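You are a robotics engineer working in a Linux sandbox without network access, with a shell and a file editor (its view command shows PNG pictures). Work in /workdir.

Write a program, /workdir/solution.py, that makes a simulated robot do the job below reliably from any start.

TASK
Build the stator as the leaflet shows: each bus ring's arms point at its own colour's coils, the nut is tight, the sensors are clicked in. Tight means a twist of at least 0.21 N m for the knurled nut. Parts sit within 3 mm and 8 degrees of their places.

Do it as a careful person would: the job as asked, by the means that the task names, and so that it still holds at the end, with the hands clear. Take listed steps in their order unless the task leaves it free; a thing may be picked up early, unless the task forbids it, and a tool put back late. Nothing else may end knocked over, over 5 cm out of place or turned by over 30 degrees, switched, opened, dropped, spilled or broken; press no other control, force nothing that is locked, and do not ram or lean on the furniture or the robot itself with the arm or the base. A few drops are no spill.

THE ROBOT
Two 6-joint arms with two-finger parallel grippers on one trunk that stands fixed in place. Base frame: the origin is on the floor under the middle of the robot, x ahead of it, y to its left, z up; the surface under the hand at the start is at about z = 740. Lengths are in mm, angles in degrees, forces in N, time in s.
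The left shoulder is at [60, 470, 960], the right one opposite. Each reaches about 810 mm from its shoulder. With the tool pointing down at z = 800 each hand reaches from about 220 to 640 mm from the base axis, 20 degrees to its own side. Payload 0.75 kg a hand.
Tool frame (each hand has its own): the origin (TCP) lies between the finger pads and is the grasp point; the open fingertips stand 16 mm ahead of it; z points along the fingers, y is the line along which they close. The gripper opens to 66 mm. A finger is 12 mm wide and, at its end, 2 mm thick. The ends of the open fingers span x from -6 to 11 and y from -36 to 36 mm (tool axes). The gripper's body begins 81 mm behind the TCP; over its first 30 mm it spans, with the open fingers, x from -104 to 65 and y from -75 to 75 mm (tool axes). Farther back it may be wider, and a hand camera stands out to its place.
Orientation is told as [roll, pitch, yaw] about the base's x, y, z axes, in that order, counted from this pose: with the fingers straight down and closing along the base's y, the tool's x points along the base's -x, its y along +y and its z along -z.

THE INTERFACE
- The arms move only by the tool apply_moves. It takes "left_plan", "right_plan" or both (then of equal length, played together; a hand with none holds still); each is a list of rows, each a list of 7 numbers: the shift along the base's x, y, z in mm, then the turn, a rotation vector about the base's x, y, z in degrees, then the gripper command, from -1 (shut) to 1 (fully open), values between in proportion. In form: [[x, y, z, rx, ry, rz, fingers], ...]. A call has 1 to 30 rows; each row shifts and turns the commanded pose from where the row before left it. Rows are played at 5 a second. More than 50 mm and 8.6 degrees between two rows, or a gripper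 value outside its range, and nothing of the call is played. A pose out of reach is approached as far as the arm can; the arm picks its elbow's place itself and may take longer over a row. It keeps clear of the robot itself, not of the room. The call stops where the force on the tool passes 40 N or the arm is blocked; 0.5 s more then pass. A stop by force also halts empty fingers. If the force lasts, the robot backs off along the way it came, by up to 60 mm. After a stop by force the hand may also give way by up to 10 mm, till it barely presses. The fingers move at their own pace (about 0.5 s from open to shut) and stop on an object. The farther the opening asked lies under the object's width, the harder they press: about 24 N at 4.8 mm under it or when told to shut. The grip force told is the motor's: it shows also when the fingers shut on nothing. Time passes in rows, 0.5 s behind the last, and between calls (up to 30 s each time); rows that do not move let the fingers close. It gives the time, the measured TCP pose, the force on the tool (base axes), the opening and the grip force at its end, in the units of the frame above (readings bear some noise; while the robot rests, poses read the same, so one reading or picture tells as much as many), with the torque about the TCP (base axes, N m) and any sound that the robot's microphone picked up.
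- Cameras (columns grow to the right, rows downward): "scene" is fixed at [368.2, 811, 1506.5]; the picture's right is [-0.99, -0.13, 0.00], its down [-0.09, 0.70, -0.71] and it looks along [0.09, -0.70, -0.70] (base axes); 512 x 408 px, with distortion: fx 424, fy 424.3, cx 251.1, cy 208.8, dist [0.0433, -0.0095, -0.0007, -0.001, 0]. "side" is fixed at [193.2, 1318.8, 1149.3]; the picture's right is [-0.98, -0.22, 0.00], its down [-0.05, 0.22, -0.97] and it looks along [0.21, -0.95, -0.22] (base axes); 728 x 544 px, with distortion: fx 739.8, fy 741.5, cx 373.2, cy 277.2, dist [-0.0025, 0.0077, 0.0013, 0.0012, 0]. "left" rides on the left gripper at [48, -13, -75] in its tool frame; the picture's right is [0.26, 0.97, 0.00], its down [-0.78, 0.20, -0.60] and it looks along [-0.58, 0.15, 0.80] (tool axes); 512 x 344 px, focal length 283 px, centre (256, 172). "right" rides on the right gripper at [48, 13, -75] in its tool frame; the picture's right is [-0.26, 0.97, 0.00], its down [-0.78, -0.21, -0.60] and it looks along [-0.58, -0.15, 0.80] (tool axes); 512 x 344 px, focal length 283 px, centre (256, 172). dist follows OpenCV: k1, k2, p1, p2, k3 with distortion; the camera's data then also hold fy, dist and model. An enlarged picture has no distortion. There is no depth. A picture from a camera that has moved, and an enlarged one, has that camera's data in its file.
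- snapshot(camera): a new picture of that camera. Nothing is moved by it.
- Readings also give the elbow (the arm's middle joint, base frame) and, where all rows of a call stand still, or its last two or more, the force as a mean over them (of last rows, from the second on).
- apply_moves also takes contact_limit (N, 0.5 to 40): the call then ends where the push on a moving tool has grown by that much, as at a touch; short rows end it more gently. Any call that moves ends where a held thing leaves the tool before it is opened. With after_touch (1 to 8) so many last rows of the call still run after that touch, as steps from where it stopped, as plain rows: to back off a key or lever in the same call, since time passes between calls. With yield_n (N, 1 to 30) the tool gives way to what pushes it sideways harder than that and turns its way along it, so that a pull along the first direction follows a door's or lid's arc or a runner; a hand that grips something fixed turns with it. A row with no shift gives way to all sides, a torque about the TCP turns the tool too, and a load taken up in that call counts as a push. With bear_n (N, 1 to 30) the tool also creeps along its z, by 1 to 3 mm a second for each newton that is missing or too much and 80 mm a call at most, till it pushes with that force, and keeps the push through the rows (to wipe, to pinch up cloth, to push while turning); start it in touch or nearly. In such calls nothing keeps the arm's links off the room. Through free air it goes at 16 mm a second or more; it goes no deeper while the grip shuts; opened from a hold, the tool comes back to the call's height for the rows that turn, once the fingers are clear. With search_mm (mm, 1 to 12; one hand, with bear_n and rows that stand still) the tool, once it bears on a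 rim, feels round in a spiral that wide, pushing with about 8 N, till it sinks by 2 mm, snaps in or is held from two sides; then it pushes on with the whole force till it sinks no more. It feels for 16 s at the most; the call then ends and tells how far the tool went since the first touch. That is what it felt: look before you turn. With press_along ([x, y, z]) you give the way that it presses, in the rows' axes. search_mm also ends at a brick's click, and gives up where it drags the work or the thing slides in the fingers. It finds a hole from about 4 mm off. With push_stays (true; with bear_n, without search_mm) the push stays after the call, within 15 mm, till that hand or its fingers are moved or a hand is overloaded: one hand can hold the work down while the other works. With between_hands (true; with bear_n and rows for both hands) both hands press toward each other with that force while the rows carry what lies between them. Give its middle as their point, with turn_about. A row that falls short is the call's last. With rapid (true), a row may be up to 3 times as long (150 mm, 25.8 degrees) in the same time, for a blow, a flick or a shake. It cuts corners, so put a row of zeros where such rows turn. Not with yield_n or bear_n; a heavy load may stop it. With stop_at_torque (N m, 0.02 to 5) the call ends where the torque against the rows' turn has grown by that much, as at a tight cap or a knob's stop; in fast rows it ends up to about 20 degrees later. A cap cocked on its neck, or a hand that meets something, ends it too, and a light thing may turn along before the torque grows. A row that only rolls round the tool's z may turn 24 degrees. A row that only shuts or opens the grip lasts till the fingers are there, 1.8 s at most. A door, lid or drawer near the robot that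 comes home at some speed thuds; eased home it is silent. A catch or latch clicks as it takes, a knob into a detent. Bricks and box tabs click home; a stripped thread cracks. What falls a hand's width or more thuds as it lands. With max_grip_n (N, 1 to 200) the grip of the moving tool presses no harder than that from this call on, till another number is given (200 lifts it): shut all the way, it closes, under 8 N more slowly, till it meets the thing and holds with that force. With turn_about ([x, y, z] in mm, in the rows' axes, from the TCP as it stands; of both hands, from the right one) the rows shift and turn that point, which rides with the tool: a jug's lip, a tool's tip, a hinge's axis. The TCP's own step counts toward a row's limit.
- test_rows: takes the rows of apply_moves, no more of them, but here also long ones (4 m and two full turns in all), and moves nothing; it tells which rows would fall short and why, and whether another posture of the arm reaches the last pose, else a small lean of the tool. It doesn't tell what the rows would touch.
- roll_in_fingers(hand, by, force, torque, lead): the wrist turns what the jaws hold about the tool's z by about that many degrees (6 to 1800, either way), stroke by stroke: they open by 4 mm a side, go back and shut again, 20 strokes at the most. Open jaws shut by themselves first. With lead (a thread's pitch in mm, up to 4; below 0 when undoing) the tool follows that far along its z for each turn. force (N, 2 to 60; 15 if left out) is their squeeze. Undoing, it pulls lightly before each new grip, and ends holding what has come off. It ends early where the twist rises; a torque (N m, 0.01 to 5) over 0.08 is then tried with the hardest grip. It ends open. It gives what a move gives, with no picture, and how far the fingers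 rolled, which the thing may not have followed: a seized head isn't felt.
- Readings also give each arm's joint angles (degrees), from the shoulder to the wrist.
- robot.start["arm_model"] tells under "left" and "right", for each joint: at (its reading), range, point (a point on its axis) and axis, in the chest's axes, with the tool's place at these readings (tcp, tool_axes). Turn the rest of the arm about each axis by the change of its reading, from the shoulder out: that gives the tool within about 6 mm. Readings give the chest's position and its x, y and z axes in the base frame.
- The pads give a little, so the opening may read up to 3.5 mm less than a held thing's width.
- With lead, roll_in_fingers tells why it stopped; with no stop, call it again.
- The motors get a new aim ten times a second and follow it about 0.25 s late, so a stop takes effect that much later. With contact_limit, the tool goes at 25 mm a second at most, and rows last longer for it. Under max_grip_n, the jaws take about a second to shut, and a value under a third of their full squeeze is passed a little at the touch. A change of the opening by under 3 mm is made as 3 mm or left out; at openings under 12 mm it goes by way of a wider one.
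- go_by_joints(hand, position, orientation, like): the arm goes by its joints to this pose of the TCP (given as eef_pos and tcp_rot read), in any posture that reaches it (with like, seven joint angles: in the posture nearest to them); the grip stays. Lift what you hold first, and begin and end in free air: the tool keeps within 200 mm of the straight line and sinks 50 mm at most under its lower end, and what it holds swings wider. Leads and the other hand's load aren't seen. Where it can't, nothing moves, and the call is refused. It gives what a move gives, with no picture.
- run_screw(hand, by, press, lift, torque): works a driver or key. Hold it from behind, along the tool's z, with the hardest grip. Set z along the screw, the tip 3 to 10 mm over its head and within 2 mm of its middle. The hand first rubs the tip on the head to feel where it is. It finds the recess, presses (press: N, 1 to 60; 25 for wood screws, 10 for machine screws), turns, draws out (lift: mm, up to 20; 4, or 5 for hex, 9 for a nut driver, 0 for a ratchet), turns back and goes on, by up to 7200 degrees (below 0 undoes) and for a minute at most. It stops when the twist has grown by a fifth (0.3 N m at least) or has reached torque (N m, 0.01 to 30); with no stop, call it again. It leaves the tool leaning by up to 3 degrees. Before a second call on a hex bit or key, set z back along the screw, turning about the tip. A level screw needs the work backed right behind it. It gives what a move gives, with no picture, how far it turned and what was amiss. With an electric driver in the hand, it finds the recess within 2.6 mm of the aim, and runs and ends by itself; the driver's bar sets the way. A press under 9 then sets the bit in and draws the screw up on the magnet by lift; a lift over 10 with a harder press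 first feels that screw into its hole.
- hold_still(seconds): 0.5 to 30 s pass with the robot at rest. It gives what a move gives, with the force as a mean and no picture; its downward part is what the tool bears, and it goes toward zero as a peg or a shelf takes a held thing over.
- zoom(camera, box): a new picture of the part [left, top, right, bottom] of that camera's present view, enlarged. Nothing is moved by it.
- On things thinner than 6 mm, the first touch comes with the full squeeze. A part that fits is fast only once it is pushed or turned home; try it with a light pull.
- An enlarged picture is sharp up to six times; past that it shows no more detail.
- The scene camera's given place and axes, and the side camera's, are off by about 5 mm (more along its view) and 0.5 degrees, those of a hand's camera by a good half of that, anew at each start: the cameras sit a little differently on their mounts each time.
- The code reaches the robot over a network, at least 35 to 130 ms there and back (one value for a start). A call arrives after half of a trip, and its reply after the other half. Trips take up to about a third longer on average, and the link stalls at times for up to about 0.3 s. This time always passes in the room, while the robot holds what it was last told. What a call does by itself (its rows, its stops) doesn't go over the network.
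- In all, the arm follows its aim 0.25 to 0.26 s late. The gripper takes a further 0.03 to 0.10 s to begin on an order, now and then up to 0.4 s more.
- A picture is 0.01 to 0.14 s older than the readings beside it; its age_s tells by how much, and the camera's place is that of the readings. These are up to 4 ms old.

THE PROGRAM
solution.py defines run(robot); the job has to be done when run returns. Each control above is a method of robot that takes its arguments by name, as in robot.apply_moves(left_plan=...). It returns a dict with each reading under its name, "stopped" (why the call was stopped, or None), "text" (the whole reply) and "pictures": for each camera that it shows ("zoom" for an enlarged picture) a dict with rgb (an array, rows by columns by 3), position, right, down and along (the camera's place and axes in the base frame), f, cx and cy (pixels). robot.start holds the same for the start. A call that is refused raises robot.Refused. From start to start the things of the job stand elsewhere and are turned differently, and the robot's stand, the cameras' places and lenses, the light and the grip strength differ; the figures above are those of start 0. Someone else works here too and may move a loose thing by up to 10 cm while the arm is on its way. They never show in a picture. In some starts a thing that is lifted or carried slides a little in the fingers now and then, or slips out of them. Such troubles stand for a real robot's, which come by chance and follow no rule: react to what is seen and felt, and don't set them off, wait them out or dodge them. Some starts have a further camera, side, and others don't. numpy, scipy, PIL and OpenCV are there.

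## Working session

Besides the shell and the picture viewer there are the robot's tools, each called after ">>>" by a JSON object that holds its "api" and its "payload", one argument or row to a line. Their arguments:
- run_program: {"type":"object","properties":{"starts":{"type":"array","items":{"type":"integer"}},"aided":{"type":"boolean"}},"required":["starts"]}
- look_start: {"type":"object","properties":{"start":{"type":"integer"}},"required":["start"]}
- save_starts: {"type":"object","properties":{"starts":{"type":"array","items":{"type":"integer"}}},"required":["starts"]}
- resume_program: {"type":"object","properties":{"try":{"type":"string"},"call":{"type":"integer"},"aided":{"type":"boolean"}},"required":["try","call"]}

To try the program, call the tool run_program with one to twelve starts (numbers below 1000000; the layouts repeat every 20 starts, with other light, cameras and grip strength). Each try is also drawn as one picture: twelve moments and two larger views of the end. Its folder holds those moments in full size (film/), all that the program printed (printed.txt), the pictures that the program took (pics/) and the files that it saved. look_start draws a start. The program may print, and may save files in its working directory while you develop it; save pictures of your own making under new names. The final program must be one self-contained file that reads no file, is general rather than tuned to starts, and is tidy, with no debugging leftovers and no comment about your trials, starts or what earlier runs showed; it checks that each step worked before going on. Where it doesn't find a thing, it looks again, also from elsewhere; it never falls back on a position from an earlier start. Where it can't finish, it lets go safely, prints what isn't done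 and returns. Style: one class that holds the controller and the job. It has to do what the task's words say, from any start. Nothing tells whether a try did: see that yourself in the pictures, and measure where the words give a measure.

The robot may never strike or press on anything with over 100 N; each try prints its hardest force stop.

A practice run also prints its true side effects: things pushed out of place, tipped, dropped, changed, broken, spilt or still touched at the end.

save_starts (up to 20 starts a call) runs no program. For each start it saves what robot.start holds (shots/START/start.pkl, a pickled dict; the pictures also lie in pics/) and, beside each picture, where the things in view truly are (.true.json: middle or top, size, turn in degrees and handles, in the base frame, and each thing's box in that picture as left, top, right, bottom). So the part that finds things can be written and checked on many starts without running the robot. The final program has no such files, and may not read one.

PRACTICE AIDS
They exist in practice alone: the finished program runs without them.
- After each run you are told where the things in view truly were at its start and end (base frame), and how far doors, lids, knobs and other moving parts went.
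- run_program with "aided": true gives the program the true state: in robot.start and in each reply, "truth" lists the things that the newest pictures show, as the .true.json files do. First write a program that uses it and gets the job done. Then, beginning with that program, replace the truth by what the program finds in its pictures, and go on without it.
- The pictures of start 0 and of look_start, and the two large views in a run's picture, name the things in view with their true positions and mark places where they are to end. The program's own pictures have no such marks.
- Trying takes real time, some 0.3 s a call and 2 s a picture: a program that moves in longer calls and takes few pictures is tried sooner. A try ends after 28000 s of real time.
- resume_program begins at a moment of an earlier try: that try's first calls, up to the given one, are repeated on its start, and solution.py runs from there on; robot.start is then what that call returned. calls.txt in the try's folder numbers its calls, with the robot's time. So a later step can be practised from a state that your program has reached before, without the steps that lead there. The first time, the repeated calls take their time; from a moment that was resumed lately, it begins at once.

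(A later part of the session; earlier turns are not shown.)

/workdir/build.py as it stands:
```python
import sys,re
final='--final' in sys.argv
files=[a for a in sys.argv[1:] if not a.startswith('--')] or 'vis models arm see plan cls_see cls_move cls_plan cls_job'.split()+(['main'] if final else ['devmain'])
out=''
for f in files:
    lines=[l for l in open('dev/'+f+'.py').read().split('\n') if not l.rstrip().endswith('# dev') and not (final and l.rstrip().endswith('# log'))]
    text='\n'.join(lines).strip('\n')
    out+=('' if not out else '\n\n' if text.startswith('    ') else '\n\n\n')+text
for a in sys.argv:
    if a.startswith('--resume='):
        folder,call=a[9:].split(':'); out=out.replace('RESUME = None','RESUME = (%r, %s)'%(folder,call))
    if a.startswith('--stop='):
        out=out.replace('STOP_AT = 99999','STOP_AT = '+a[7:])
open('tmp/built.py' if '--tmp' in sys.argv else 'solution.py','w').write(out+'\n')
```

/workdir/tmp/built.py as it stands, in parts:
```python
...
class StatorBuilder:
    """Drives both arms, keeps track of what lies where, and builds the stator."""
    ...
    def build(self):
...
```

>>> {"api": "resume_program", "payload": {
  "try": "032_start100",
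  "call": 63
}}

```text
start 100: the program ran to its end; ended at 128 s after 10 calls; force stops 1, the hardest at 47 N; side effects: none; picture: runs/033_start100/film.png
truly, at the start (base frame, mm): stator back iron middle [528.0, 38.0, 789.0], turned -98.0 degrees; red coil middle [425.0, 252.0, 752.0], turned 91.0 degrees; red coil middle [458.0, -210.0, 752.0], turned 95.0 degrees; yellow coil middle [307.0, 183.0, 752.0], turned 138.0 degrees; yellow coil middle [379.0, -202.0, 752.0], turned -89.0 degrees; blue coil middle [528.0, 401.0, 752.0], turned -104.0 degrees; blue coil middle [369.0, -303.0, 752.0], turned 118.0 degrees; red coil middle [318.0, 298.0, 752.0], turned -95.0 degrees; red coil middle [445.0, -297.0, 752.0], turned -19.0 degrees; yellow coil middle [404.0, 340.0, 752.0], turned 170.0 degrees; yellow coil middle [353.0, -75.0, 752.0], turned -173.0 degrees; blue coil middle [428.0, 421.0, 752.0], turned -152.0 degrees; blue coil middle [489.0, -135.0, 752.0], turned 18.0 degrees; red bus ring middle [582.0, 296.0, 744.0], turned -109.0 degrees; yellow bus ring middle [656.0, 436.0, 744.0], turned -163.0 degrees; blue bus ring middle [528.0, 196.0, 744.0], turned 92.0 degrees
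truly, at the end (base frame, mm): stator back iron middle [409.0, 99.0, 789.0], turned -97.0 degrees; red coil middle [425.0, 252.0, 752.0], turned 91.0 degrees; red coil middle [458.0, -210.0, 752.0], turned 95.0 degrees; yellow coil middle [483.0, 332.0, 752.0], turned -91.0 degrees; yellow coil middle [379.0, -202.0, 752.0], turned -89.0 degrees; blue coil middle [528.0, 401.0, 752.0], turned -104.0 degrees; blue coil middle [369.0, -303.0, 752.0], turned 118.0 degrees; red coil middle [318.0, 298.0, 752.0], turned -95.0 degrees; red coil middle [445.0, -297.0, 752.0], turned -19.0 degrees; yellow coil middle [404.0, 340.0, 752.0], turned 170.0 degrees; yellow coil middle [353.0, -75.0, 752.0], turned -173.0 degrees; blue coil middle [428.0, 421.0, 752.0], turned -152.0 degrees; blue coil middle [489.0, -135.0, 752.0], turned 18.0 degrees; red bus ring middle [582.0, 296.0, 744.0], turned -109.0 degrees; yellow bus ring middle [656.0, 436.0, 744.0], turned -163.0 degrees; blue bus ring middle [560.0, 214.0, 744.0], turned 89.0 degrees
 120.7   TROUBLE stopped in row 3 (left hand): the force on the tool passed its limit at 47 N (the readings ar
END seated 0 pics 16 cpu 3
```

```bash
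cd /workdir && cat runs/033_start100/out.txt | cut -c1-250; sed -n 1,86p dev/models.py | grep -n -i "tooth\|def finger\|TIP" ; grep -n "def finger_hulls" -A12 dev/*.py | cut -c1-200
```

```text
 111.7 call 63
 111.7     way [285  20] []
 116.4     sight 15 stator#0 0.79 920 [-0.4 -1.7 -0.8 -0.4 -0.   0.1] 2
 116.4     pocket 15 -36 0.27 {'other': 1.0}
 116.4     pocket 15 0 0.36 {'other': 1.0}
 116.4     pocket 15 36 0.42 {'other': 1.0}
 116.4   view 15 left tip [416.8 191.6 802. ] seen 2 missing []
 119.2   STOP left tip [421.1 174.  782.9] F [-3.7, 5.2, 7.4] T [0.11, 0.28, -0.04] q [-23.7  42.3 105.  -83.8  37.8 129.6] open 33.7 in stator [ 15.5 -71.4  42.9]
 120.7   TROUBLE stopped in row 3 (left hand): the force on the tool passed its limit at 47 N (the readings are from after the stop); the commanded pose is now the measured one
 128.0   view 16 left tip [242.5 284.7 941.4] seen 4 missing []
 128.0 call 73
END seated 0 pics 16 cpu 3
5:COIL_RADIUS, DISC_TOP, TOOTH_TOP, BOSS_TOP, HEX_TOP, STUD_TOP = 63.5, 13.8, 41.8, 43.0, 69.5, 97.8
19:    tooth, post = trapezoid(48.6, 78.35, 6.0, 14.0), ngon(11.55, 6, 30)
20:    tooth = loft((tooth, DISC_TOP), (tooth, 38.8), (inset(tooth, 1.45), TOOTH_TOP))
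22:    parts = [moved(flat(0, 0, 0, 15 + 30 * k), tooth) for k in range(12)]
dev/models.py:121:def finger_hulls(opening):
dev/models.py-122-    """Corner points of convex pieces that cover both fingers."""
dev/models.py-123-    blade = [[5.2, 0, 0], [-5.2, 0, 0], [5.2, 0.9, 0], [-5.2, 0.9, 0],
dev/models.py-124-             [17.2, 0, -55], [-13.4, 0, -55], [17.2, 22.4, -55], [-13.4, 22.4, -55], [-16, 0, -75], [-16, 22, -75]]
dev/models.py-125-    root = [[x, y, z] for x, z in ((15, -55), (22.5, -62), (24, -70), (10, -80), (-14, -78)) for y in (2, 27)]
dev/models.py-126-    return [(np.array(piece) + [0, opening / 2, 0]) * [1, side, 1] for piece in (blade, root) for side in (-1, 1)]
```

```bash
cd /workdir && cat dev/vis.py
```

```text
from contextlib import suppress
from itertools import product
from types import SimpleNamespace

import cv2
import numpy as np
from scipy.spatial.transform import Rotation

Trouble = RuntimeError
PAINTS = ("other", "mat", "red", "yellow", "blue", "copper", "pale", "dark")
SLIDE_LIMIT, SHARP = 80, (3, 2, 1.4, 1, 0.7, 0.7)


def rot(vector):
    return cv2.Rodrigues(np.radians(np.asarray(vector, float)))[0]


def rotvec(matrix):
    return np.degrees(Rotation.from_matrix(matrix[:3, :3]).as_rotvec())


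def pose(position=(0, 0, 0), turn=(0, 0, 0)):
    """A 4 x 4 pose from a position and a rotation vector or matrix."""
    result = np.eye(4)
    result[:3, :3] = turn if np.ndim(turn) == 2 else rot(turn)
    result[:3, 3] = position
    return result


def flat(x, y, z, yaw=0.0):
    return pose((x, y, z), (0, 0, yaw))


def raised(frame, by):
    return pose((0, 0, by)) @ frame


def inv(frame):
    return pose(-frame[:3, :3].T @ frame[:3, 3], frame[:3, :3].T)


def carry(frame, points):
    return np.asarray(points, float) @ frame[:3, :3].T + frame[:3, 3]


def unit(vectors):
    vectors = np.asarray(vectors, float)
    return vectors / np.maximum(np.linalg.norm(vectors, axis=-1, keepdims=True), 1e-12)


def wrap(angle, period=360.0):
    return (angle + period / 2) % period - period / 2


def yaw_of(frame):
    return float(np.degrees(np.arctan2(frame[1, 0], frame[0, 0])))


def ngon(radius, sides=36, phase=0.0):
    angles = np.radians(phase + np.arange(sides) * 360.0 / sides)
    return radius * np.c_[np.cos(angles), np.sin(angles)]


def rect(x0, x1, y0, y1):
    return np.array([[x0, y0], [x1, y0], [x1, y1], [x0, y1]], float)


def inset(polygon, by):
    """A convex, counter-clockwise polygon with every side moved inward."""
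    along = unit(np.roll(polygon, -1, 0) - polygon)
    inward = np.c_[-along[:, 1], along[:, 0]]
    before = np.roll(inward, 1, 0)
    return polygon + by * (inward + before) / (1 + (inward * before).sum(1, keepdims=True))


def loft(*rings, skip=(), solid=True):
    """A convex body through (polygon, height) rings, as (edges, [planes]).

    An edge is a row of: start, end, both face normals, and whether it shows only as an outline.
    """
    points = [np.c_[polygon, np.full(len(polygon), float(z))] for polygon, z in rings]
    count = len(points[0])
    up = np.tile([0.0, 0.0, 1.0], (count, 1))
    sides = [unit(np.cross(np.roll(a, -1, 0) - a, b - a)) for a, b in zip(points, points[1:])]
    faces = [-up] + sides + [up]
    edges = [np.c_[ring, np.roll(ring, -1, 0), faces[i], faces[i + 1], np.zeros(count)]
             for i, ring in enumerate(points) if i not in skip]
    edges += [np.c_[a, b, side, np.roll(side, 1, 0), np.full(count, count > 8)]
              for a, b, side in zip(points, points[1:], sides) if b[0, 2] - a[0, 2] > 4.4]
    stride = max(count // 12, 1)
    planes = [np.c_[side, (side * ring).sum(1)][::stride] for side, ring in zip(sides, points)]
    if stride > 1:
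        planes = [plane - [0, 0, 0, 0.035] * plane for plane in planes]
    planes += [[[0, 0, -1, -rings[0][1]], [0, 0, 1, rings[-1][1]]]]
    return np.vstack(edges), [np.vstack(planes)] if solid else []


def rim(polygon, z, closed=True):
    """The edge of a hole or of a mark in a top face."""
    ring = np.c_[polygon, np.full(len(polygon), float(z))]
    up = np.tile([0.0, 0.0, 1.0], (len(ring), 1))
    edges = np.c_[ring, np.roll(ring, -1, 0), up, up, np.zeros(len(ring))]
    return edges if closed else edges[:-1], []


def moved(frame, shape):
    edges, solids = shape
    turn = frame[:3, :3]
    edges = np.c_[carry(frame, edges[:, 0:3]), carry(frame, edges[:, 3:6]),
                  edges[:, 6:9] @ turn.T, edges[:, 9:12] @ turn.T, edges[:, 12]]
    return edges, [np.c_[s[:, :3] @ turn.T, s[:, 3] + s[:, :3] @ turn.T @ frame[:3, 3]] for s in solids]


def join(*shapes):
    return np.vstack([edges for edges, _ in shapes]), [s for _, solids in shapes for s in solids]


def hidden(points, eye, solids):
    """Which points have one of the convex solids between them and the eye."""
    result = np.zeros(len(points), bool)
    rays = eye - points
    start = points + 0.6 * unit(rays)
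    for planes in solids:
        gap = planes[:, 3] - 0.1 - start @ planes[:, :3].T
        rate = rays @ planes[:, :3].T
        at = gap / np.where(np.abs(rate) < 1e-9, 1e-9, rate)
        enter = np.where(rate <= -1e-9, at, 0).max(1)
        leave = np.where(rate > -1e-9, at, 1).min(1)
        result |= np.maximum(enter, 0) < np.minimum(leave, 1)
    return result


def make_view(picture):
    """A picture without distortion, with its lens and its camera's pose as read."""
    f, cx, cy = picture["f"], picture["cx"], picture["cy"]
    rgb = picture["rgb"]
    if np.any(picture.get("dist", 0)):
        lens = np.array([[f, 0, cx], [0, picture.get("fy", f), cy], [0, 0, 1]])
        rgb = cv2.undistort(rgb, lens, np.asarray(picture["dist"], float), None,
                            np.array([[f, 0, cx], [0, f, cy], [0, 0, 1]]))
    axes = Rotation.from_matrix(np.array([picture[k] for k in ("right", "down", "along")]).T).as_matrix()
    return {"rgb": rgb, "image": cv2.GaussianBlur(rgb.astype(np.float32), (0, 0), 0.6), "f": f,
            "centre": np.array([cx, cy]) - 0.5, "pose": pose(picture["position"], axes),
            "free": np.ones(rgb.shape[:2], np.uint8)}


def project(view, points):
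    points = np.asarray(points, float)
    return view["centre"] + view["f"] * points[..., :2] / np.maximum(points[..., 2:], 1.0)


def lookup(image, pixels):
    pixels = pixels.astype(np.float32)
    if pixels.ndim == 2:
        return lookup(image, pixels[:, None])[:, 0]
    return cv2.remap(image, pixels[..., 0], pixels[..., 1], cv2.INTER_LINEAR, borderMode=cv2.BORDER_REPLICATE)


def is_free(view, pixels):
    height, width = view["free"].shape
    u, v = np.round(pixels[..., 0]).astype(int), np.round(pixels[..., 1]).astype(int)
    inside = (u > 1) & (v > 1) & (u < width - 2) & (v < height - 2)
    return inside & (view["free"][v.clip(0, height - 1), u.clip(0, width - 1)] > 0)


def edge_points(view, shape, frame, blockers=(), spacing=4.0):
    """Visible points on a shape's edges and their directions, in the shape's frame."""
    edges, solids = shape
    eye = inv(frame)[:3, 3]
    sight = unit(eye - edges[:, :3])
    first, second = (sight * edges[:, 6:9]).sum(1), (sight * edges[:, 9:12]).sum(1)
    edges = edges[np.where(edges[:, 12] > 0, first * second < 0, np.maximum(first, second) > 0.03)]
    ends = [project(view, carry(frame, edges[:, k:k + 3])) for k in (0, 3)]
    counts = np.clip(np.round(np.linalg.norm(ends[1] - ends[0], axis=1) / spacing), 1, 60).astype(int)
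    which = np.repeat(np.arange(len(edges)), counts)
    share = (np.arange(len(which)) - np.repeat(np.cumsum(counts) - counts, counts) + 0.5) / counts[which]
    run = (edges[:, 3:6] - edges[:, :3])[which]
    points = edges[which, :3] + run * share[:, None]
    seen = carry(frame, points)
    keep = is_free(view, project(view, seen)) & (seen[:, 2] > 15)
    keep[keep] = ~hidden(points[keep], eye, solids) & ~hidden(seen[keep], np.zeros(3), blockers)
    return points[keep], unit(run[keep])


def edge_normals(view, frame, points, along):
    pixels = project(view, carry(frame, points))
    tangent = unit(project(view, carry(frame, points + 0.1 * along)) - pixels)
    return pixels, np.c_[-tangent[:, 1], tangent[:, 0]]


def edge_peaks(view, pixels, normals, reach):
    """Along each normal: where the picture's edges lie, and how clear they are (0 to 1)."""
    steps = np.arange(-reach - 2, reach + 3, dtype=float)
    line = pixels[:, None] + steps[None, :, None] * normals[:, None]
    tangent = np.c_[-normals[:, 1], normals[:, 0]][:, None]
    colours = sum(lookup(view["image"], line + k * tangent) for k in (-1.2, 0, 1.2)) / 3
    slope = np.linalg.norm(colours[:, 2:] - colours[:, :-2], axis=2)
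    left, middle, right = slope[:, :-2], slope[:, 1:-1], slope[:, 2:]
    peak = (middle >= left) & (middle > right) & is_free(view, line[:, 2:-2])
    places = steps[2:-2] + np.where(peak, 0.5 * (left - right) / np.minimum(left - 2 * middle + right, -1e-6), 0)
    faint = np.clip(0.12 * colours[:, 2:-2].max(2), 5, 14)
    return places, peak * middle ** 2 / (middle ** 2 + faint ** 2)


def pixel_rates(view, frame, points, normals):
    """How far edge points move along their normals per mm and per degree of the shape's own motion."""
    seen = carry(frame, points)
    scale = view["f"] / seen[:, 2:]
    pull = np.c_[normals, -(normals * seen[:, :2]).sum(1, keepdims=True) / seen[:, 2:]] * scale @ frame[:3, :3]
    return np.c_[pull, np.radians(np.cross(points, pull))]


def offset(start, end):
    """The shift and the turn, in start's own axes, that lead from one pose to another."""
    step = inv(start) @ end
    return np.r_[step[:3, 3], rotvec(step)]


def fit_edges(view, shape, frame, spread, widths=(4, *SHARP), blockers=(), anchor=None):
    """Refines a shape's pose in the camera frame. spread is the prior's covariance about anchor."""
    anchor = frame if anchor is None else anchor
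    prior = np.linalg.inv(spread if np.ndim(spread) == 2 else np.diag(np.square(spread, dtype=float)))
    result = {"pose": frame, "match": 0.0, "count": 0, "info": np.zeros((6, 6))}
    for index, width in enumerate(widths):
        if index % 3 == 0:
            points, along = edge_points(view, shape, frame, blockers)
            if len(points) < 8:
                return result
        pixels, normals = edge_normals(view, frame, points, along)
        places, clear = edge_peaks(view, pixels, normals, int(np.ceil(3 * width)))
        rates = pixel_rates(view, frame, points, normals)
        step, away = np.zeros(6), offset(anchor, frame)
        for _ in range(3):
            votes = clear * np.exp(-0.5 * ((places - (rates @ step)[:, None]) / width) ** 2)
            total = votes.sum(1)
            target = (votes * places).sum(1) / (total + 1e-9)
            weight = total / (total + 0.25) / max(width, 1.0) ** 2
            info = rates.T @ (rates * weight[:, None])
            step = np.linalg.solve(info + prior, rates.T @ (weight * target) - prior @ away)
        frame = frame @ pose(step[:3], step[3:])
    return {"pose": frame, "match": float(votes.max(1).mean()), "count": len(points), "info": info}


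def edge_layers(image, free):
    """Two pictures that tell how clear the edges are and which way they run."""
    du, dv = (cv2.Sobel(image, cv2.CV_32F, *k, scale=0.25) for k in ((1, 0), (0, 1)))
    uu, vv, uv = (du * du).sum(2), (dv * dv).sum(2), (du * dv).sum(2)
    damp = free / (uu + vv + 20.0 ** 2)
    return [cv2.GaussianBlur(k * damp, (0, 0), 1.2) for k in (uu - vv, 2 * uv)]


def slide_search(view, shape, frame, reach, blockers=()):
    """The score and the pose, turned about the camera by up to reach pixels, at which edges meet best."""
    points, along = edge_points(view, shape, frame, blockers, spacing=3.0)
    if len(points) < 8:
        return 0.0, frame
    pixels, normals = edge_normals(view, frame, points, along)
    if "layers" not in view:
        view["layers"] = [np.pad(layer, SLIDE_LIMIT) for layer in edge_layers(view["image"], view["free"])]
    reach = int(np.clip(reach, 1, SLIDE_LIMIT))
    weights = (normals[:, 0] ** 2 - normals[:, 1] ** 2, 2 * normals[:, 0] * normals[:, 1])
    cells = np.round(pixels).astype(int) + SLIDE_LIMIT
    low, high = cells.min(0), cells.max(0) + 1
    score = 0
    for layer, weight in zip(view["layers"], weights):
        pattern = np.zeros((high - low)[::-1], np.float32)
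        np.add.at(pattern, tuple((cells - low)[:, ::-1].T), weight)
        window = layer[low[1] - reach:high[1] + reach, low[0] - reach:high[0] + reach]
        score = score + cv2.matchTemplate(window, pattern, cv2.TM_CCORR)
    _, best, _, peak = cv2.minMaxLoc(score)
    middle = np.median(pixels, 0) - view["centre"]
    before, after = unit(np.r_[middle, view["f"]]), unit(np.r_[middle + peak - reach, view["f"]])
    return best / (len(points) + 10), pose(turn=np.degrees(np.cross(before, after))) @ frame


def silhouette(view, points, margin=0.0):
    """The mask of the convex hull of these camera-frame points, grown by margin pixels."""
    mask = np.zeros(view["free"].shape, np.uint8)
    hull = cv2.convexHull(np.round(8 * project(view, points).clip(-3000, 3000)).astype(np.int32))
    cv2.fillConvexPoly(mask, hull, 1, shift=3)
    if margin:
        cv2.polylines(mask, [hull], True, 1, int(2 * margin), shift=3)
    return mask > 0


def paint(view, mat):
    """Sorts the pixels by colour, taking the bench mat's colour as neutral."""
    ratio = np.log((cv2.GaussianBlur(view["image"], (0, 0), 0.8) + 4) / (mat + 4))
    red, blue, light = ratio[..., 0] - ratio[..., 1], ratio[..., 2] - ratio[..., 1], ratio.max(2)
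    tests = {"blue": (blue > 0.25) & (red < 0.05), "red": (red > 0.4) & (blue > -0.4 * red),
             "yellow": (blue < -0.3) & (red < -0.55 * blue), "copper": red > 0.28,
             "dark": light < np.where(red + blue > 0.08, -0.22, -0.42),
             "mat": (np.abs(red) < 0.06) & (np.abs(blue) < 0.07) & (light < 0.32), "pale": light > 0.2}
    return np.select(list(tests.values()), [PAINTS.index(name) for name in tests], PAINTS.index("other"))


def on_level(view, camera, pixels, height):
    """Where the rays through these pixels come down to a height."""
    rays = np.concatenate([(pixels - view["centre"]) / view["f"], np.ones_like(pixels[..., :1])], -1) @ camera[:3, :3].T
    return camera[:3, 3] + rays * (height - camera[2, 3]) / np.minimum(rays[..., 2:], -1e-3)
```

```bash
cd /workdir && sed -n 1,86p dev/models.py; echo ......; sed -n 105,126p dev/models.py; cat dev/arm.py dev/see.py
```

```text
from vis import *  # dev

TABLE, BENCH_EDGE = 740.0, 235.0
DOWN = np.diag([-1.0, 1.0, -1.0])
COIL_RADIUS, DISC_TOP, TOOTH_TOP, BOSS_TOP, HEX_TOP, STUD_TOP = 63.5, 13.8, 41.8, 43.0, 69.5, 97.8
SOCKET_RADIUS, SOCKET_PITCH, SOCKET_TOP, SOCKET_FLOOR = 112.0, 40.0, 24.0, 12.8


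def trapezoid(x0, x1, half0, half1):
    return np.array([[x0, -half0], [x1, -half1], [x1, half1], [x0, half0]], float)


def prism(polygon, z0, z1, **options):
    return loft((polygon, z0), (polygon, z1), **options)


def stator_shape():
    """The back iron, standing on z = 0, with its sensor tab along +x."""
    tooth, post = trapezoid(48.6, 78.35, 6.0, 14.0), ngon(11.55, 6, 30)
    tooth = loft((tooth, DISC_TOP), (tooth, 38.8), (inset(tooth, 1.45), TOOTH_TOP))
    tab = prism(rect(72, 127.8, -59.8, 59.8), 1.8, 12.8)
    parts = [moved(flat(0, 0, 0, 15 + 30 * k), tooth) for k in range(12)]
    parts += [loft((ngon(92, 72), 3.8), (ngon(92, 72), 11.9), (ngon(90, 72), DISC_TOP)),
              loft((ngon(15.9), DISC_TOP), (ngon(15.9), 40.8), (ngon(14), BOSS_TOP)),
              loft((post, BOSS_TOP), (post, 66.3), (inset(post, 1.4), HEX_TOP)),
              loft((ngon(3.95, 24), HEX_TOP), (ngon(3.95, 24), STUD_TOP - 1), (ngon(3, 24), STUD_TOP), skip=(0, 1)),
              (tab[0][np.maximum(tab[0][:, 0], tab[0][:, 3]) > 100], tab[1])]
    socket = join(prism(rect(-8.3, 8.3, -10.3, 10.3), 13.3, SOCKET_TOP), rim(rect(-6.3, 6.3, -8.3, 8.3), SOCKET_TOP))
    return join(*parts, *[moved(flat(SOCKET_RADIUS, k * SOCKET_PITCH, 0), socket) for k in (-1, 0, 1)])


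def ring_shape():
    arm = join(prism(rect(25, 50, -6, 6), 3.25, 5.7), rim(ngon(2.3, 12) + [44, 0], 5.7))
    return join(prism(ngon(26, 48), 0, 9), rim(ngon(11.85, 6, 30), 9), arm, moved(flat(0, 0, 0, 180), arm))


def holder_shape():
    pockets = [rim(rect(k - 7.7, k + 7.7, -5.7, 5.7), 13.5) for k in (-36, 0, 36)]
    screws = [rim(ngon(3.7, 16) + [x, y], 4) for x in (-57, 57) for y in (-10, 10)]
    return join(prism(rect(-50, 50, -17, 17), 3, 13.5, skip=(0,)), prism(rect(-64, 64, -17, 17), 0, 3),
                *pockets, *screws)


COIL_OUTLINE, COIL_HOLE = trapezoid(-21, 21, 10.7, 22), trapezoid(-15.4, 15.4, 6.3, 14.55)
SHAPES = {
    "stator": stator_shape(),
    "coil": join(prism(COIL_OUTLINE, 22, 24), prism(COIL_OUTLINE, 0, 2), rim(COIL_HOLE, 24),
                 moved(pose(turn=(180, 0, 0)), rim(COIL_HOLE, 0)),
                 prism(inset(COIL_OUTLINE, 1), 2, 22, skip=(0, 1))),
    "ring": ring_shape(),
    "washer": join(prism(ngon(24, 48), 0, 8.1), rim(ngon(4.5, 24), 8.1)),
    "nut": join(prism(ngon(16.05, 48), 5, 14), prism(ngon(10), 0, 5, skip=(1,)), rim(ngon(4.5, 24), 14)),
    "sensor": join(prism(rect(-5, 5, -7, 7), 0, 22), prism(rect(-5.7, 5.7, -7.9, 7.9), 22, 33.9),
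                   rim(ngon(2.9, 16), 33.9)),
    "holder": holder_shape(),
}

CORNERS = {kind: np.unique(edges[:, :3].round(1), axis=0) for kind, (edges, _) in SHAPES.items()}
CORES = dict(CORNERS, ring=CORNERS["ring"][np.hypot(*CORNERS["ring"][:, :2].T) < 27])
MIDDLES = {kind: (corners.min(0) + corners.max(0)) / 2 for kind, corners in CORNERS.items()}


def apart(kind, first, second):
    """How far two poses of a part differ, its symmetries aside."""
    return np.linalg.norm(carry(first, CORNERS[kind])[:, None] - carry(second, CORNERS[kind]), axis=2).min(1).max()


def leaning(kind, up):
    """The pose of a part with its middle at the origin and this direction of its own pointing up."""
    axis = unit(np.cross(up, (0, 0, 1)) + [0, 1e-6, 0])
    return pose(turn=axis * np.degrees(np.arccos(unit(up)[2]))) @ pose(-MIDDLES[kind])


def resting(kind, up):
    lean = leaning(kind, up)
    return raised(lean, -carry(lean, CORNERS[kind])[:, 2].min())


def directions(count):
    """So many directions, spread evenly."""
    heights = np.linspace(1, -1, count)
    angles = np.pi * (3 - np.sqrt(5)) * np.arange(count)
    return np.c_[np.sqrt(1 - heights ** 2)[:, None] * np.c_[np.cos(angles), np.sin(angles)], heights]


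# The faces on which a part can lie, the usual ones first, and the ways it may lean after a fall.
......

TIP = pose((2.9, 0, 17.8))


def finger_outline(opening):
    """The edges of both fingertips that stand against the background, about the middle between the tips."""
    rows = []
    for side in (-1, 1):
        inner = side * (opening / 2 + 0.4)
        near, far = np.array([5.2, inner, 0]), np.array([-5.2, inner, 0])
        outer = near + [0, side * 0.45, 0]
        rows += [np.r_[near, far], np.r_[far, far + [-2.9, 0, -20]],
                 np.r_[outer + [0.4, side * 0.8, -2], outer + [4.3, side * 7.8, -20]]]
    return np.c_[rows, np.tile([1.0, 0, 0, 1, 0, 0, 0], (6, 1))], []


def finger_hulls(opening):
    """Corner points of convex pieces that cover both fingers."""
    blade = [[5.2, 0, 0], [-5.2, 0, 0], [5.2, 0.9, 0], [-5.2, 0.9, 0],
             [17.2, 0, -55], [-13.4, 0, -55], [17.2, 22.4, -55], [-13.4, 22.4, -55], [-16, 0, -75], [-16, 22, -75]]
    root = [[x, y, z] for x, z in ((15, -55), (22.5, -62), (24, -70), (10, -80), (-14, -78)) for y in (2, 27)]
    return [(np.array(piece) + [0, opening / 2, 0]) * [1, side, 1] for piece in (blade, root) for side in (-1, 1)]
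from models import *  # dev

HANDS = ("left", "right")
JOINT_AXES = np.eye(3)[[2, 1, 1, 2, 1, 2]]
JOINT_LOW, JOINT_HIGH = np.array([-120, -60, 18, -110, 12, -170]), np.array([120, 79, 150, 110, 122, 170])
STRETCHED, LEAD_LIMIT = 32.0, np.array([0.3, 1.1, 1.0, 0.5, 0.9, 0.6])
JOINT_STIFFNESS = np.array([1.4, 5.0, 4.0, 0.8, 0.8, 0.3])


def arm_geometry(model, chest):
    """The shoulder's place, and the length of the link behind each joint."""
    points = np.array([model["point"][k] for k in (1, 3, 5)] + [model["tcp"]])
    upper, fore, hand = np.linalg.norm(np.diff(points, axis=0), axis=1)
    return points[0] + chest, (0, upper, fore, 0, 0, hand)


def joint_frames(arm, joints):
    """The pose of each joint, then that of the tool."""
    frame, frames = pose(arm[0]), []
    for axis, angle, length in zip(JOINT_AXES, joints, arm[1]):
        frames.append(frame @ pose(turn=axis * angle))
        frame = frames[-1] @ pose((0, 0, length))
    return frames + [frame]


def forward(arm, joints):
    return joint_frames(arm, joints)[-1]


def inverse(arm, tool):
    """The elbow-up joint angles for tool poses; out of reach, those of the stretched arm."""
    _, upper, fore, _, _, hand = arm[1]
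    x, y, z = np.moveaxis(tool[..., :3, 3] - hand * tool[..., :3, 2] - arm[0], -1, 0)
    elbow = np.arccos(np.clip((x * x + y * y + z * z - upper ** 2 - fore ** 2) / (2 * upper * fore), -1, 1))
    shoulder = np.arctan2(np.hypot(x, y), z) - np.arctan2(fore * np.sin(elbow), upper + fore * np.cos(elbow))
    base, lean = np.arctan2(y, x), shoulder + elbow
    ahead, left, up = np.moveaxis(tool[..., :3, :3], (-2, -1), (0, 1))
    out, side = np.cos(base) * ahead + np.sin(base) * left, np.cos(base) * left - np.sin(base) * ahead
    across, along = np.cos(lean) * out - np.sin(lean) * up, np.sin(lean) * out + np.cos(lean) * up
    wrist = [np.arctan2(side[2], across[2]), np.arccos(np.clip(along[2], -1, 1)), np.arctan2(along[1], -along[0])]
    return np.degrees(np.stack([base, shoulder, elbow, *wrist], -1))


def trailing(arm, joints):
    """By how much the joints' aims must lead them against sag and friction: turning back, and turning on."""
    load = np.linalg.norm((joint_frames(arm, joints)[4][:3, 3] - arm[0])[:2]) / 500 - 1
    sag = np.array([0, -1.3 - 1.7 * load, -0.15, 0, -0.1, 0])
    friction = np.array([0.14, 0.88 + 0.9 * load, 0.38, 0.14, 0.16, 0.2])
    return np.array([sag - friction, sag + friction])


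def bending(arm, joints, force):
    """By how much the joints' aims must lead them for the tool to push with a force."""
    *frames, tool = joint_frames(arm, joints)
    torques = [frame[:3, :3] @ axis @ np.cross(tool[:3, 3] - frame[:3, 3], force) for frame, axis in zip(frames, JOINT_AXES)]
    return np.array(torques) / 1000 / JOINT_STIFFNESS


def limit_margins(joints):
    return np.minimum(joints - JOINT_LOW, JOINT_HIGH - joints)


def tool_pose(position, yaw, pitch=0.0):
    """Fingers down at this yaw; a positive pitch leans them away from the camera's side."""
    return pose(position, rot((0, 0, yaw)) @ rot((0, -pitch, 0)) @ DOWN)


def row_between(start, end):
    return np.r_[end[:3, 3] - start[:3, 3], rotvec(end[:3, :3] @ start[:3, :3].T)]
from arm import *  # dev

CELL, MAP_CORNER, MAP_SIZE = 2.0, np.array([100.0, -760.0]), (420, 800)
MAP_POINTS = np.stack(np.meshgrid(*[np.arange(n) for n in MAP_SIZE], indexing="ij"), -1) * CELL + MAP_CORNER
ERROR_SPREAD = np.r_[[1.3] * 6, 2.5, 2.5, 3, 0.4, 0.4, 0.01, 0.3, 0.3, 1, 0.4, 0.4, 0.4]
SLACK_SPREAD = np.array([0.05, 0.05, 0.08, 0.15, 0.15, 0.15])
SHAPE_SPREAD = np.array([0.15, 0.15, 0.25, 0.1, 0.1, 0.1])


def cells(points):
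    """The map cells under these points, as an index."""
    index = np.round((np.asarray(points)[..., :2] - MAP_CORNER) / CELL).astype(int)
    return index[..., 0].clip(0, MAP_SIZE[0] - 1), index[..., 1].clip(0, MAP_SIZE[1] - 1)


def from_above(view, camera, image, height):
    """A picture laid onto the map at a height, and where the view really shows the map."""
    seen = carry(inv(camera), np.dstack([MAP_POINTS, np.full(MAP_SIZE, height)]))
    pixels = project(view, seen).clip(-9, 2000)
    steep = np.linalg.norm(seen, axis=2) < 2.2 * (camera[2, 3] - height)
    return lookup(image, pixels), is_free(view, pixels) & (seen[..., 2] > 15) & steep


def disc_centres(view, camera, radius, height, count=2):
    """The likeliest middles of a level circle."""
    image, shown = from_above(view, camera, view["image"], height)
    layers = edge_layers(image, cv2.erode(shown.astype(np.uint8), np.ones((3, 3))))
    half = int(radius / CELL) + 2
    v, u = np.mgrid[-half:half + 1, -half:half + 1]
    ring, angle = np.abs(np.hypot(u, v) - radius / CELL) < 1, np.arctan2(v, u)
    score = sum(cv2.filter2D(layer, -1, (ring * wave(2 * angle)).astype(np.float32) / ring.sum())
                for layer, wave in zip(layers, (np.cos, np.sin)))
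    peaks = np.argwhere((score >= cv2.dilate(score, np.ones((15, 15)))) & (score > 0.1))
    return [MAP_POINTS[tuple(peak)] for peak in sorted(peaks, key=lambda peak: -score[tuple(peak)])[:count]]


def rested(camera, frame, rest):
    """The pose on the bench that looks to the camera like this one in its own frame."""
    ground, eye = camera @ frame @ inv(rest), camera[:3, 3]
    sight = ground[:3, 3] - eye
    x, y, _ = eye + sight * (TABLE - eye[2]) / sight[2]
    return flat(x, y, TABLE, yaw_of(ground)) @ rest


def paint_shares(view, mask):
    counts = np.bincount(view["paint"][mask & (view["free"] > 0)], minlength=len(PAINTS))
    return dict(zip(PAINTS, counts / max(counts.sum(), 1)))


def appearance(view, kind, frame):
    """How much of a shape's place is in sight, the colours in it, those just beside it and those round it."""
    points = carry(frame, CORES[kind])
    if points[:, 2].min() < 15:
        return 0.0, None, None, None
    scale = view["f"] / frame[2, 3]
    inside, beside, around = (silhouette(view, points, margin) for margin in (0, 1.5 + scale, 2 + 9 * scale))
    area = cv2.contourArea(cv2.convexHull(project(view, points).astype(np.float32)))
    shown = (inside & (view["free"] > 0)).sum() / max(area, 1)
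    near = silhouette(view, points, 3 + 2.5 * scale) & ~beside
    return shown, paint_shares(view, inside), paint_shares(view, near), paint_shares(view, around & ~beside)


def marks(view, kind, frame):
    """What a ring's copper arms or a sensor's white dot, where they should show, add to a match or take from it."""
    points = carry(frame, RING_ARMS if kind == "ring" else SENSOR_DOT)
    pixels = project(view, points)
    free = is_free(view, pixels)
    if kind == "ring":
        copper = lookup(np.float32(view["paint"] == PAINTS.index("copper")), pixels)[free].sum()
        return 0.6 * min((copper + 2) / (free.sum() + 4) - 0.6, 0)
    if kind == "sensor" and frame[:3, 2] @ unit(points[0]) < -0.35 and free[:4].all() and free[4:].sum() > 2:
        light = lookup(view["image"], pixels).mean(1) + 1
        return float(np.interp(light[:4].mean() / np.median(light[4:][free[4:]]), (1.1, 1.9), (-0.2, 0.2)))
    return 0.0


def marked(view, kind, fit):
    return dict(fit, match=fit["match"] + marks(view, kind, fit["pose"]))


def likeness(view, kind, fit, on_mat):
    """How much a fitted shape looks like the part itself, and the colour that it has."""
    shown, inside, beside, around = appearance(view, kind, fit["pose"])
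    if shown < 0.55 or fit["count"] < 16:
        return 0.0, None
    colour = max(LOOKS[kind][0], key=inside.get)
    filled = min((inside[colour] + 0.2 * (kind == "coil") * inside["copper"]) / FILL[kind], 1)
    flaws = 0.5 * (1 - filled) + 0.5 * beside[colour] + on_mat * max(0.5 - around["mat"], 0)
    return marked(view, kind, fit)["match"] - flaws, colour


def patches(view, camera, colour, known, whole=False):
    """The middles and areas of a colour's patches on the bench; if asked, only of those that nothing cuts off."""
    mask = np.uint8((view["paint"] == PAINTS.index(colour)) & (view["free"] > 0) & ~known)
    _, labels, stats, centres = cv2.connectedComponentsWithStats(cv2.morphologyEx(mask, cv2.MORPH_OPEN, np.ones((2, 2))))
    if whole:
        stats[labels[cv2.erode(view["free"], np.ones((5, 5)), borderValue=0) == 0]] = 0
    for count, pixel in sorted(zip(stats[1:, cv2.CC_STAT_AREA], centres[1:].tolist()), reverse=True):
        spot = on_level(view, camera, np.array(pixel), TABLE + 10)
        sight, depth = np.linalg.norm(spot - camera[:3, 3]), carry(inv(camera), spot)[2]
        if spot[0] > BENCH_EDGE and sight < min(600, 2.6 * (camera[2, 3] - TABLE)):
            yield spot, count * depth ** 3 / sight / view["f"] ** 2


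GOOD_MATCH = {"stator": 0.4, "coil": 0.45, "ring": 0.45, "washer": 0.45, "nut": 0.45, "sensor": 0.38, "holder": 0.35}
FILL = {"coil": 0.3, "ring": 0.65, "washer": 0.7, "nut": 0.6, "sensor": 0.9, "holder": 0.85}
SURE_MATCH, ODD_PENALTY = 0.68, 0.07
```

```bash
cd /workdir && ls runs/032_start100/film; python3 -c "
import cv2
im=cv2.imread('runs/032_start100/film.png'); print(im.shape)"
```

```text
00_0s.png
01_57s.png
02_95s.png
03_152s.png
04_218s.png
05_309s.png
06_384s.png
07_534s.png
08_734s.png
09_906s.png
10_1065s.png
11_1225s.png
(1000, 1280, 3)
```

View /workdir/runs/032_start100/film.png

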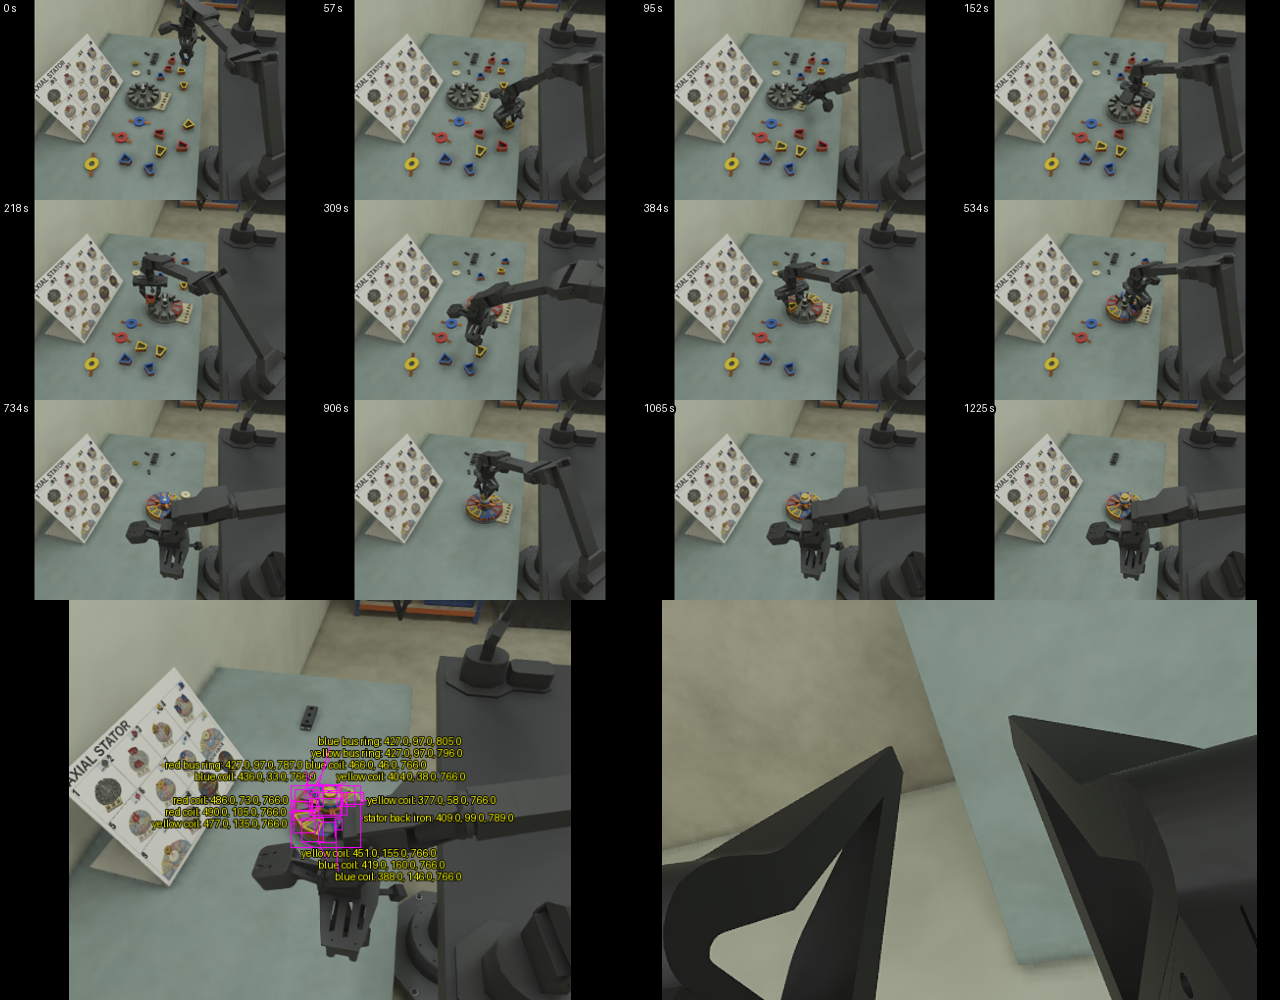

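```bash
cd /workdir && cp -r dev tmp/dev_033 && cat > dev/main.py <<'E'
def run(robot):
    StatorBuilder(robot).build()
E
python3 build.py --final --tmp && awk 'length>120 {print FILENAME": "FNR": "$0}' tmp/built.py | cut -c14-; wc tmp/built.py
```

```text
 481:     torques = [frame[:3, :3] @ axis @ np.cross(tool[:3, 3] - frame[:3, 3], force) for frame, axis in zip(frames, JOINT_AXES)]
 590:     _, labels, stats, centres = cv2.connectedComponentsWithStats(cv2.morphologyEx(mask, cv2.MORPH_OPEN, np.ones((2, 2))))
 718:     """Bends a straight way sideways and lays it low over what is there. Gives the risk of a fall on it, and its poses."""
 907:             fit = fit_edges(view, outline, max(tries, key=lambda one: one[0])[1], [8, 8, 8, 0.3, 0.3, 0.3], anchor=guess)
 1044:                 kinds = [kind for kind, (colours, low, high) in LOOKS.items() if colour in colours and low < area < high]
 1144:                 yield hand, tip, is_free(view, project(view, seen)) & (seen[..., 2] > 0) & (np.linalg.norm(seen, axis=2) < 460)
 1176:         return sum((thing.kind, thing.colour) == (kind, colour) for thing in self.things) - NEEDED.get((kind, colour), 1)
 1198:         costs = np.array([self.strain(hand, tips) for hand in HANDS]) + self.chance.random((2, len(tips))) + tips[:, 2, 2]
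 1237:         """Plays rows. A stop resets the commanded poses of both hands, so they are set anew before Trouble is raised."""
 1298:             self.lead[hand] = (self.lead[hand] + lag * np.where([run < 0, run > 0], 0.45, 0.2)).clip(-LEAD_LIMIT, LEAD_LIMIT)
 1305:             if np.linalg.norm(miss[:2]) < bound and abs(miss[2]) < max(bound, 1.5) and np.abs(miss[3:]).max() < 1.2 * bound:
 1392:                 strains = np.array([np.maximum(self.strain(hand, tips), self.strain(hand, tips @ LOOK_BACK)) for hand in HANDS])
 1431:         cramped = np.maximum(35 - room[usable], 0) / 40 + away[usable] / 1500 + np.maximum(np.abs(SPOTS[usable, 0] - 460) - 150, 0) / 100
 1477:         """Were the stator shifted so: by how much a seat would lie out of easy reach, or room to hand parts over lack."""
 1482:         room = np.min([np.linalg.norm(shared - middle - shifts, axis=2) - radius for middle, radius in self.stator_circles()], 0)
 1566:         grasp = SimpleNamespace(pose=inv(self.held.grip), opening=self.reply[self.held.hand + "_opening"] + 14, cost=0, slant=0.4)
 1636:         fits = [fit_edges(view, SHAPES[thing.kind], stator @ raised(seat, rise), [0.5, 0.5, 3, 0.7, 0.7, 2], SHARP, blockers)
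 1713:             self.discover(view, [thing.kind], carry(self.place_of(self.stator) @ option, MIDDLES[thing.kind]), fallen=True)
 1729:             thing.seat = thing.seat @ flat(0, 0, 0, yaw_of(inv(self.place_of(thing)) @ self.tip(hand) @ inv(grasp.pose)))
 1844:         if lost and lost.goal and np.linalg.norm((self.tip(hand) - self.place_of(self.stator) @ lost.goal[0])[:2, 3]) < 20:
  1905  12268 102213 tmp/built.py
```

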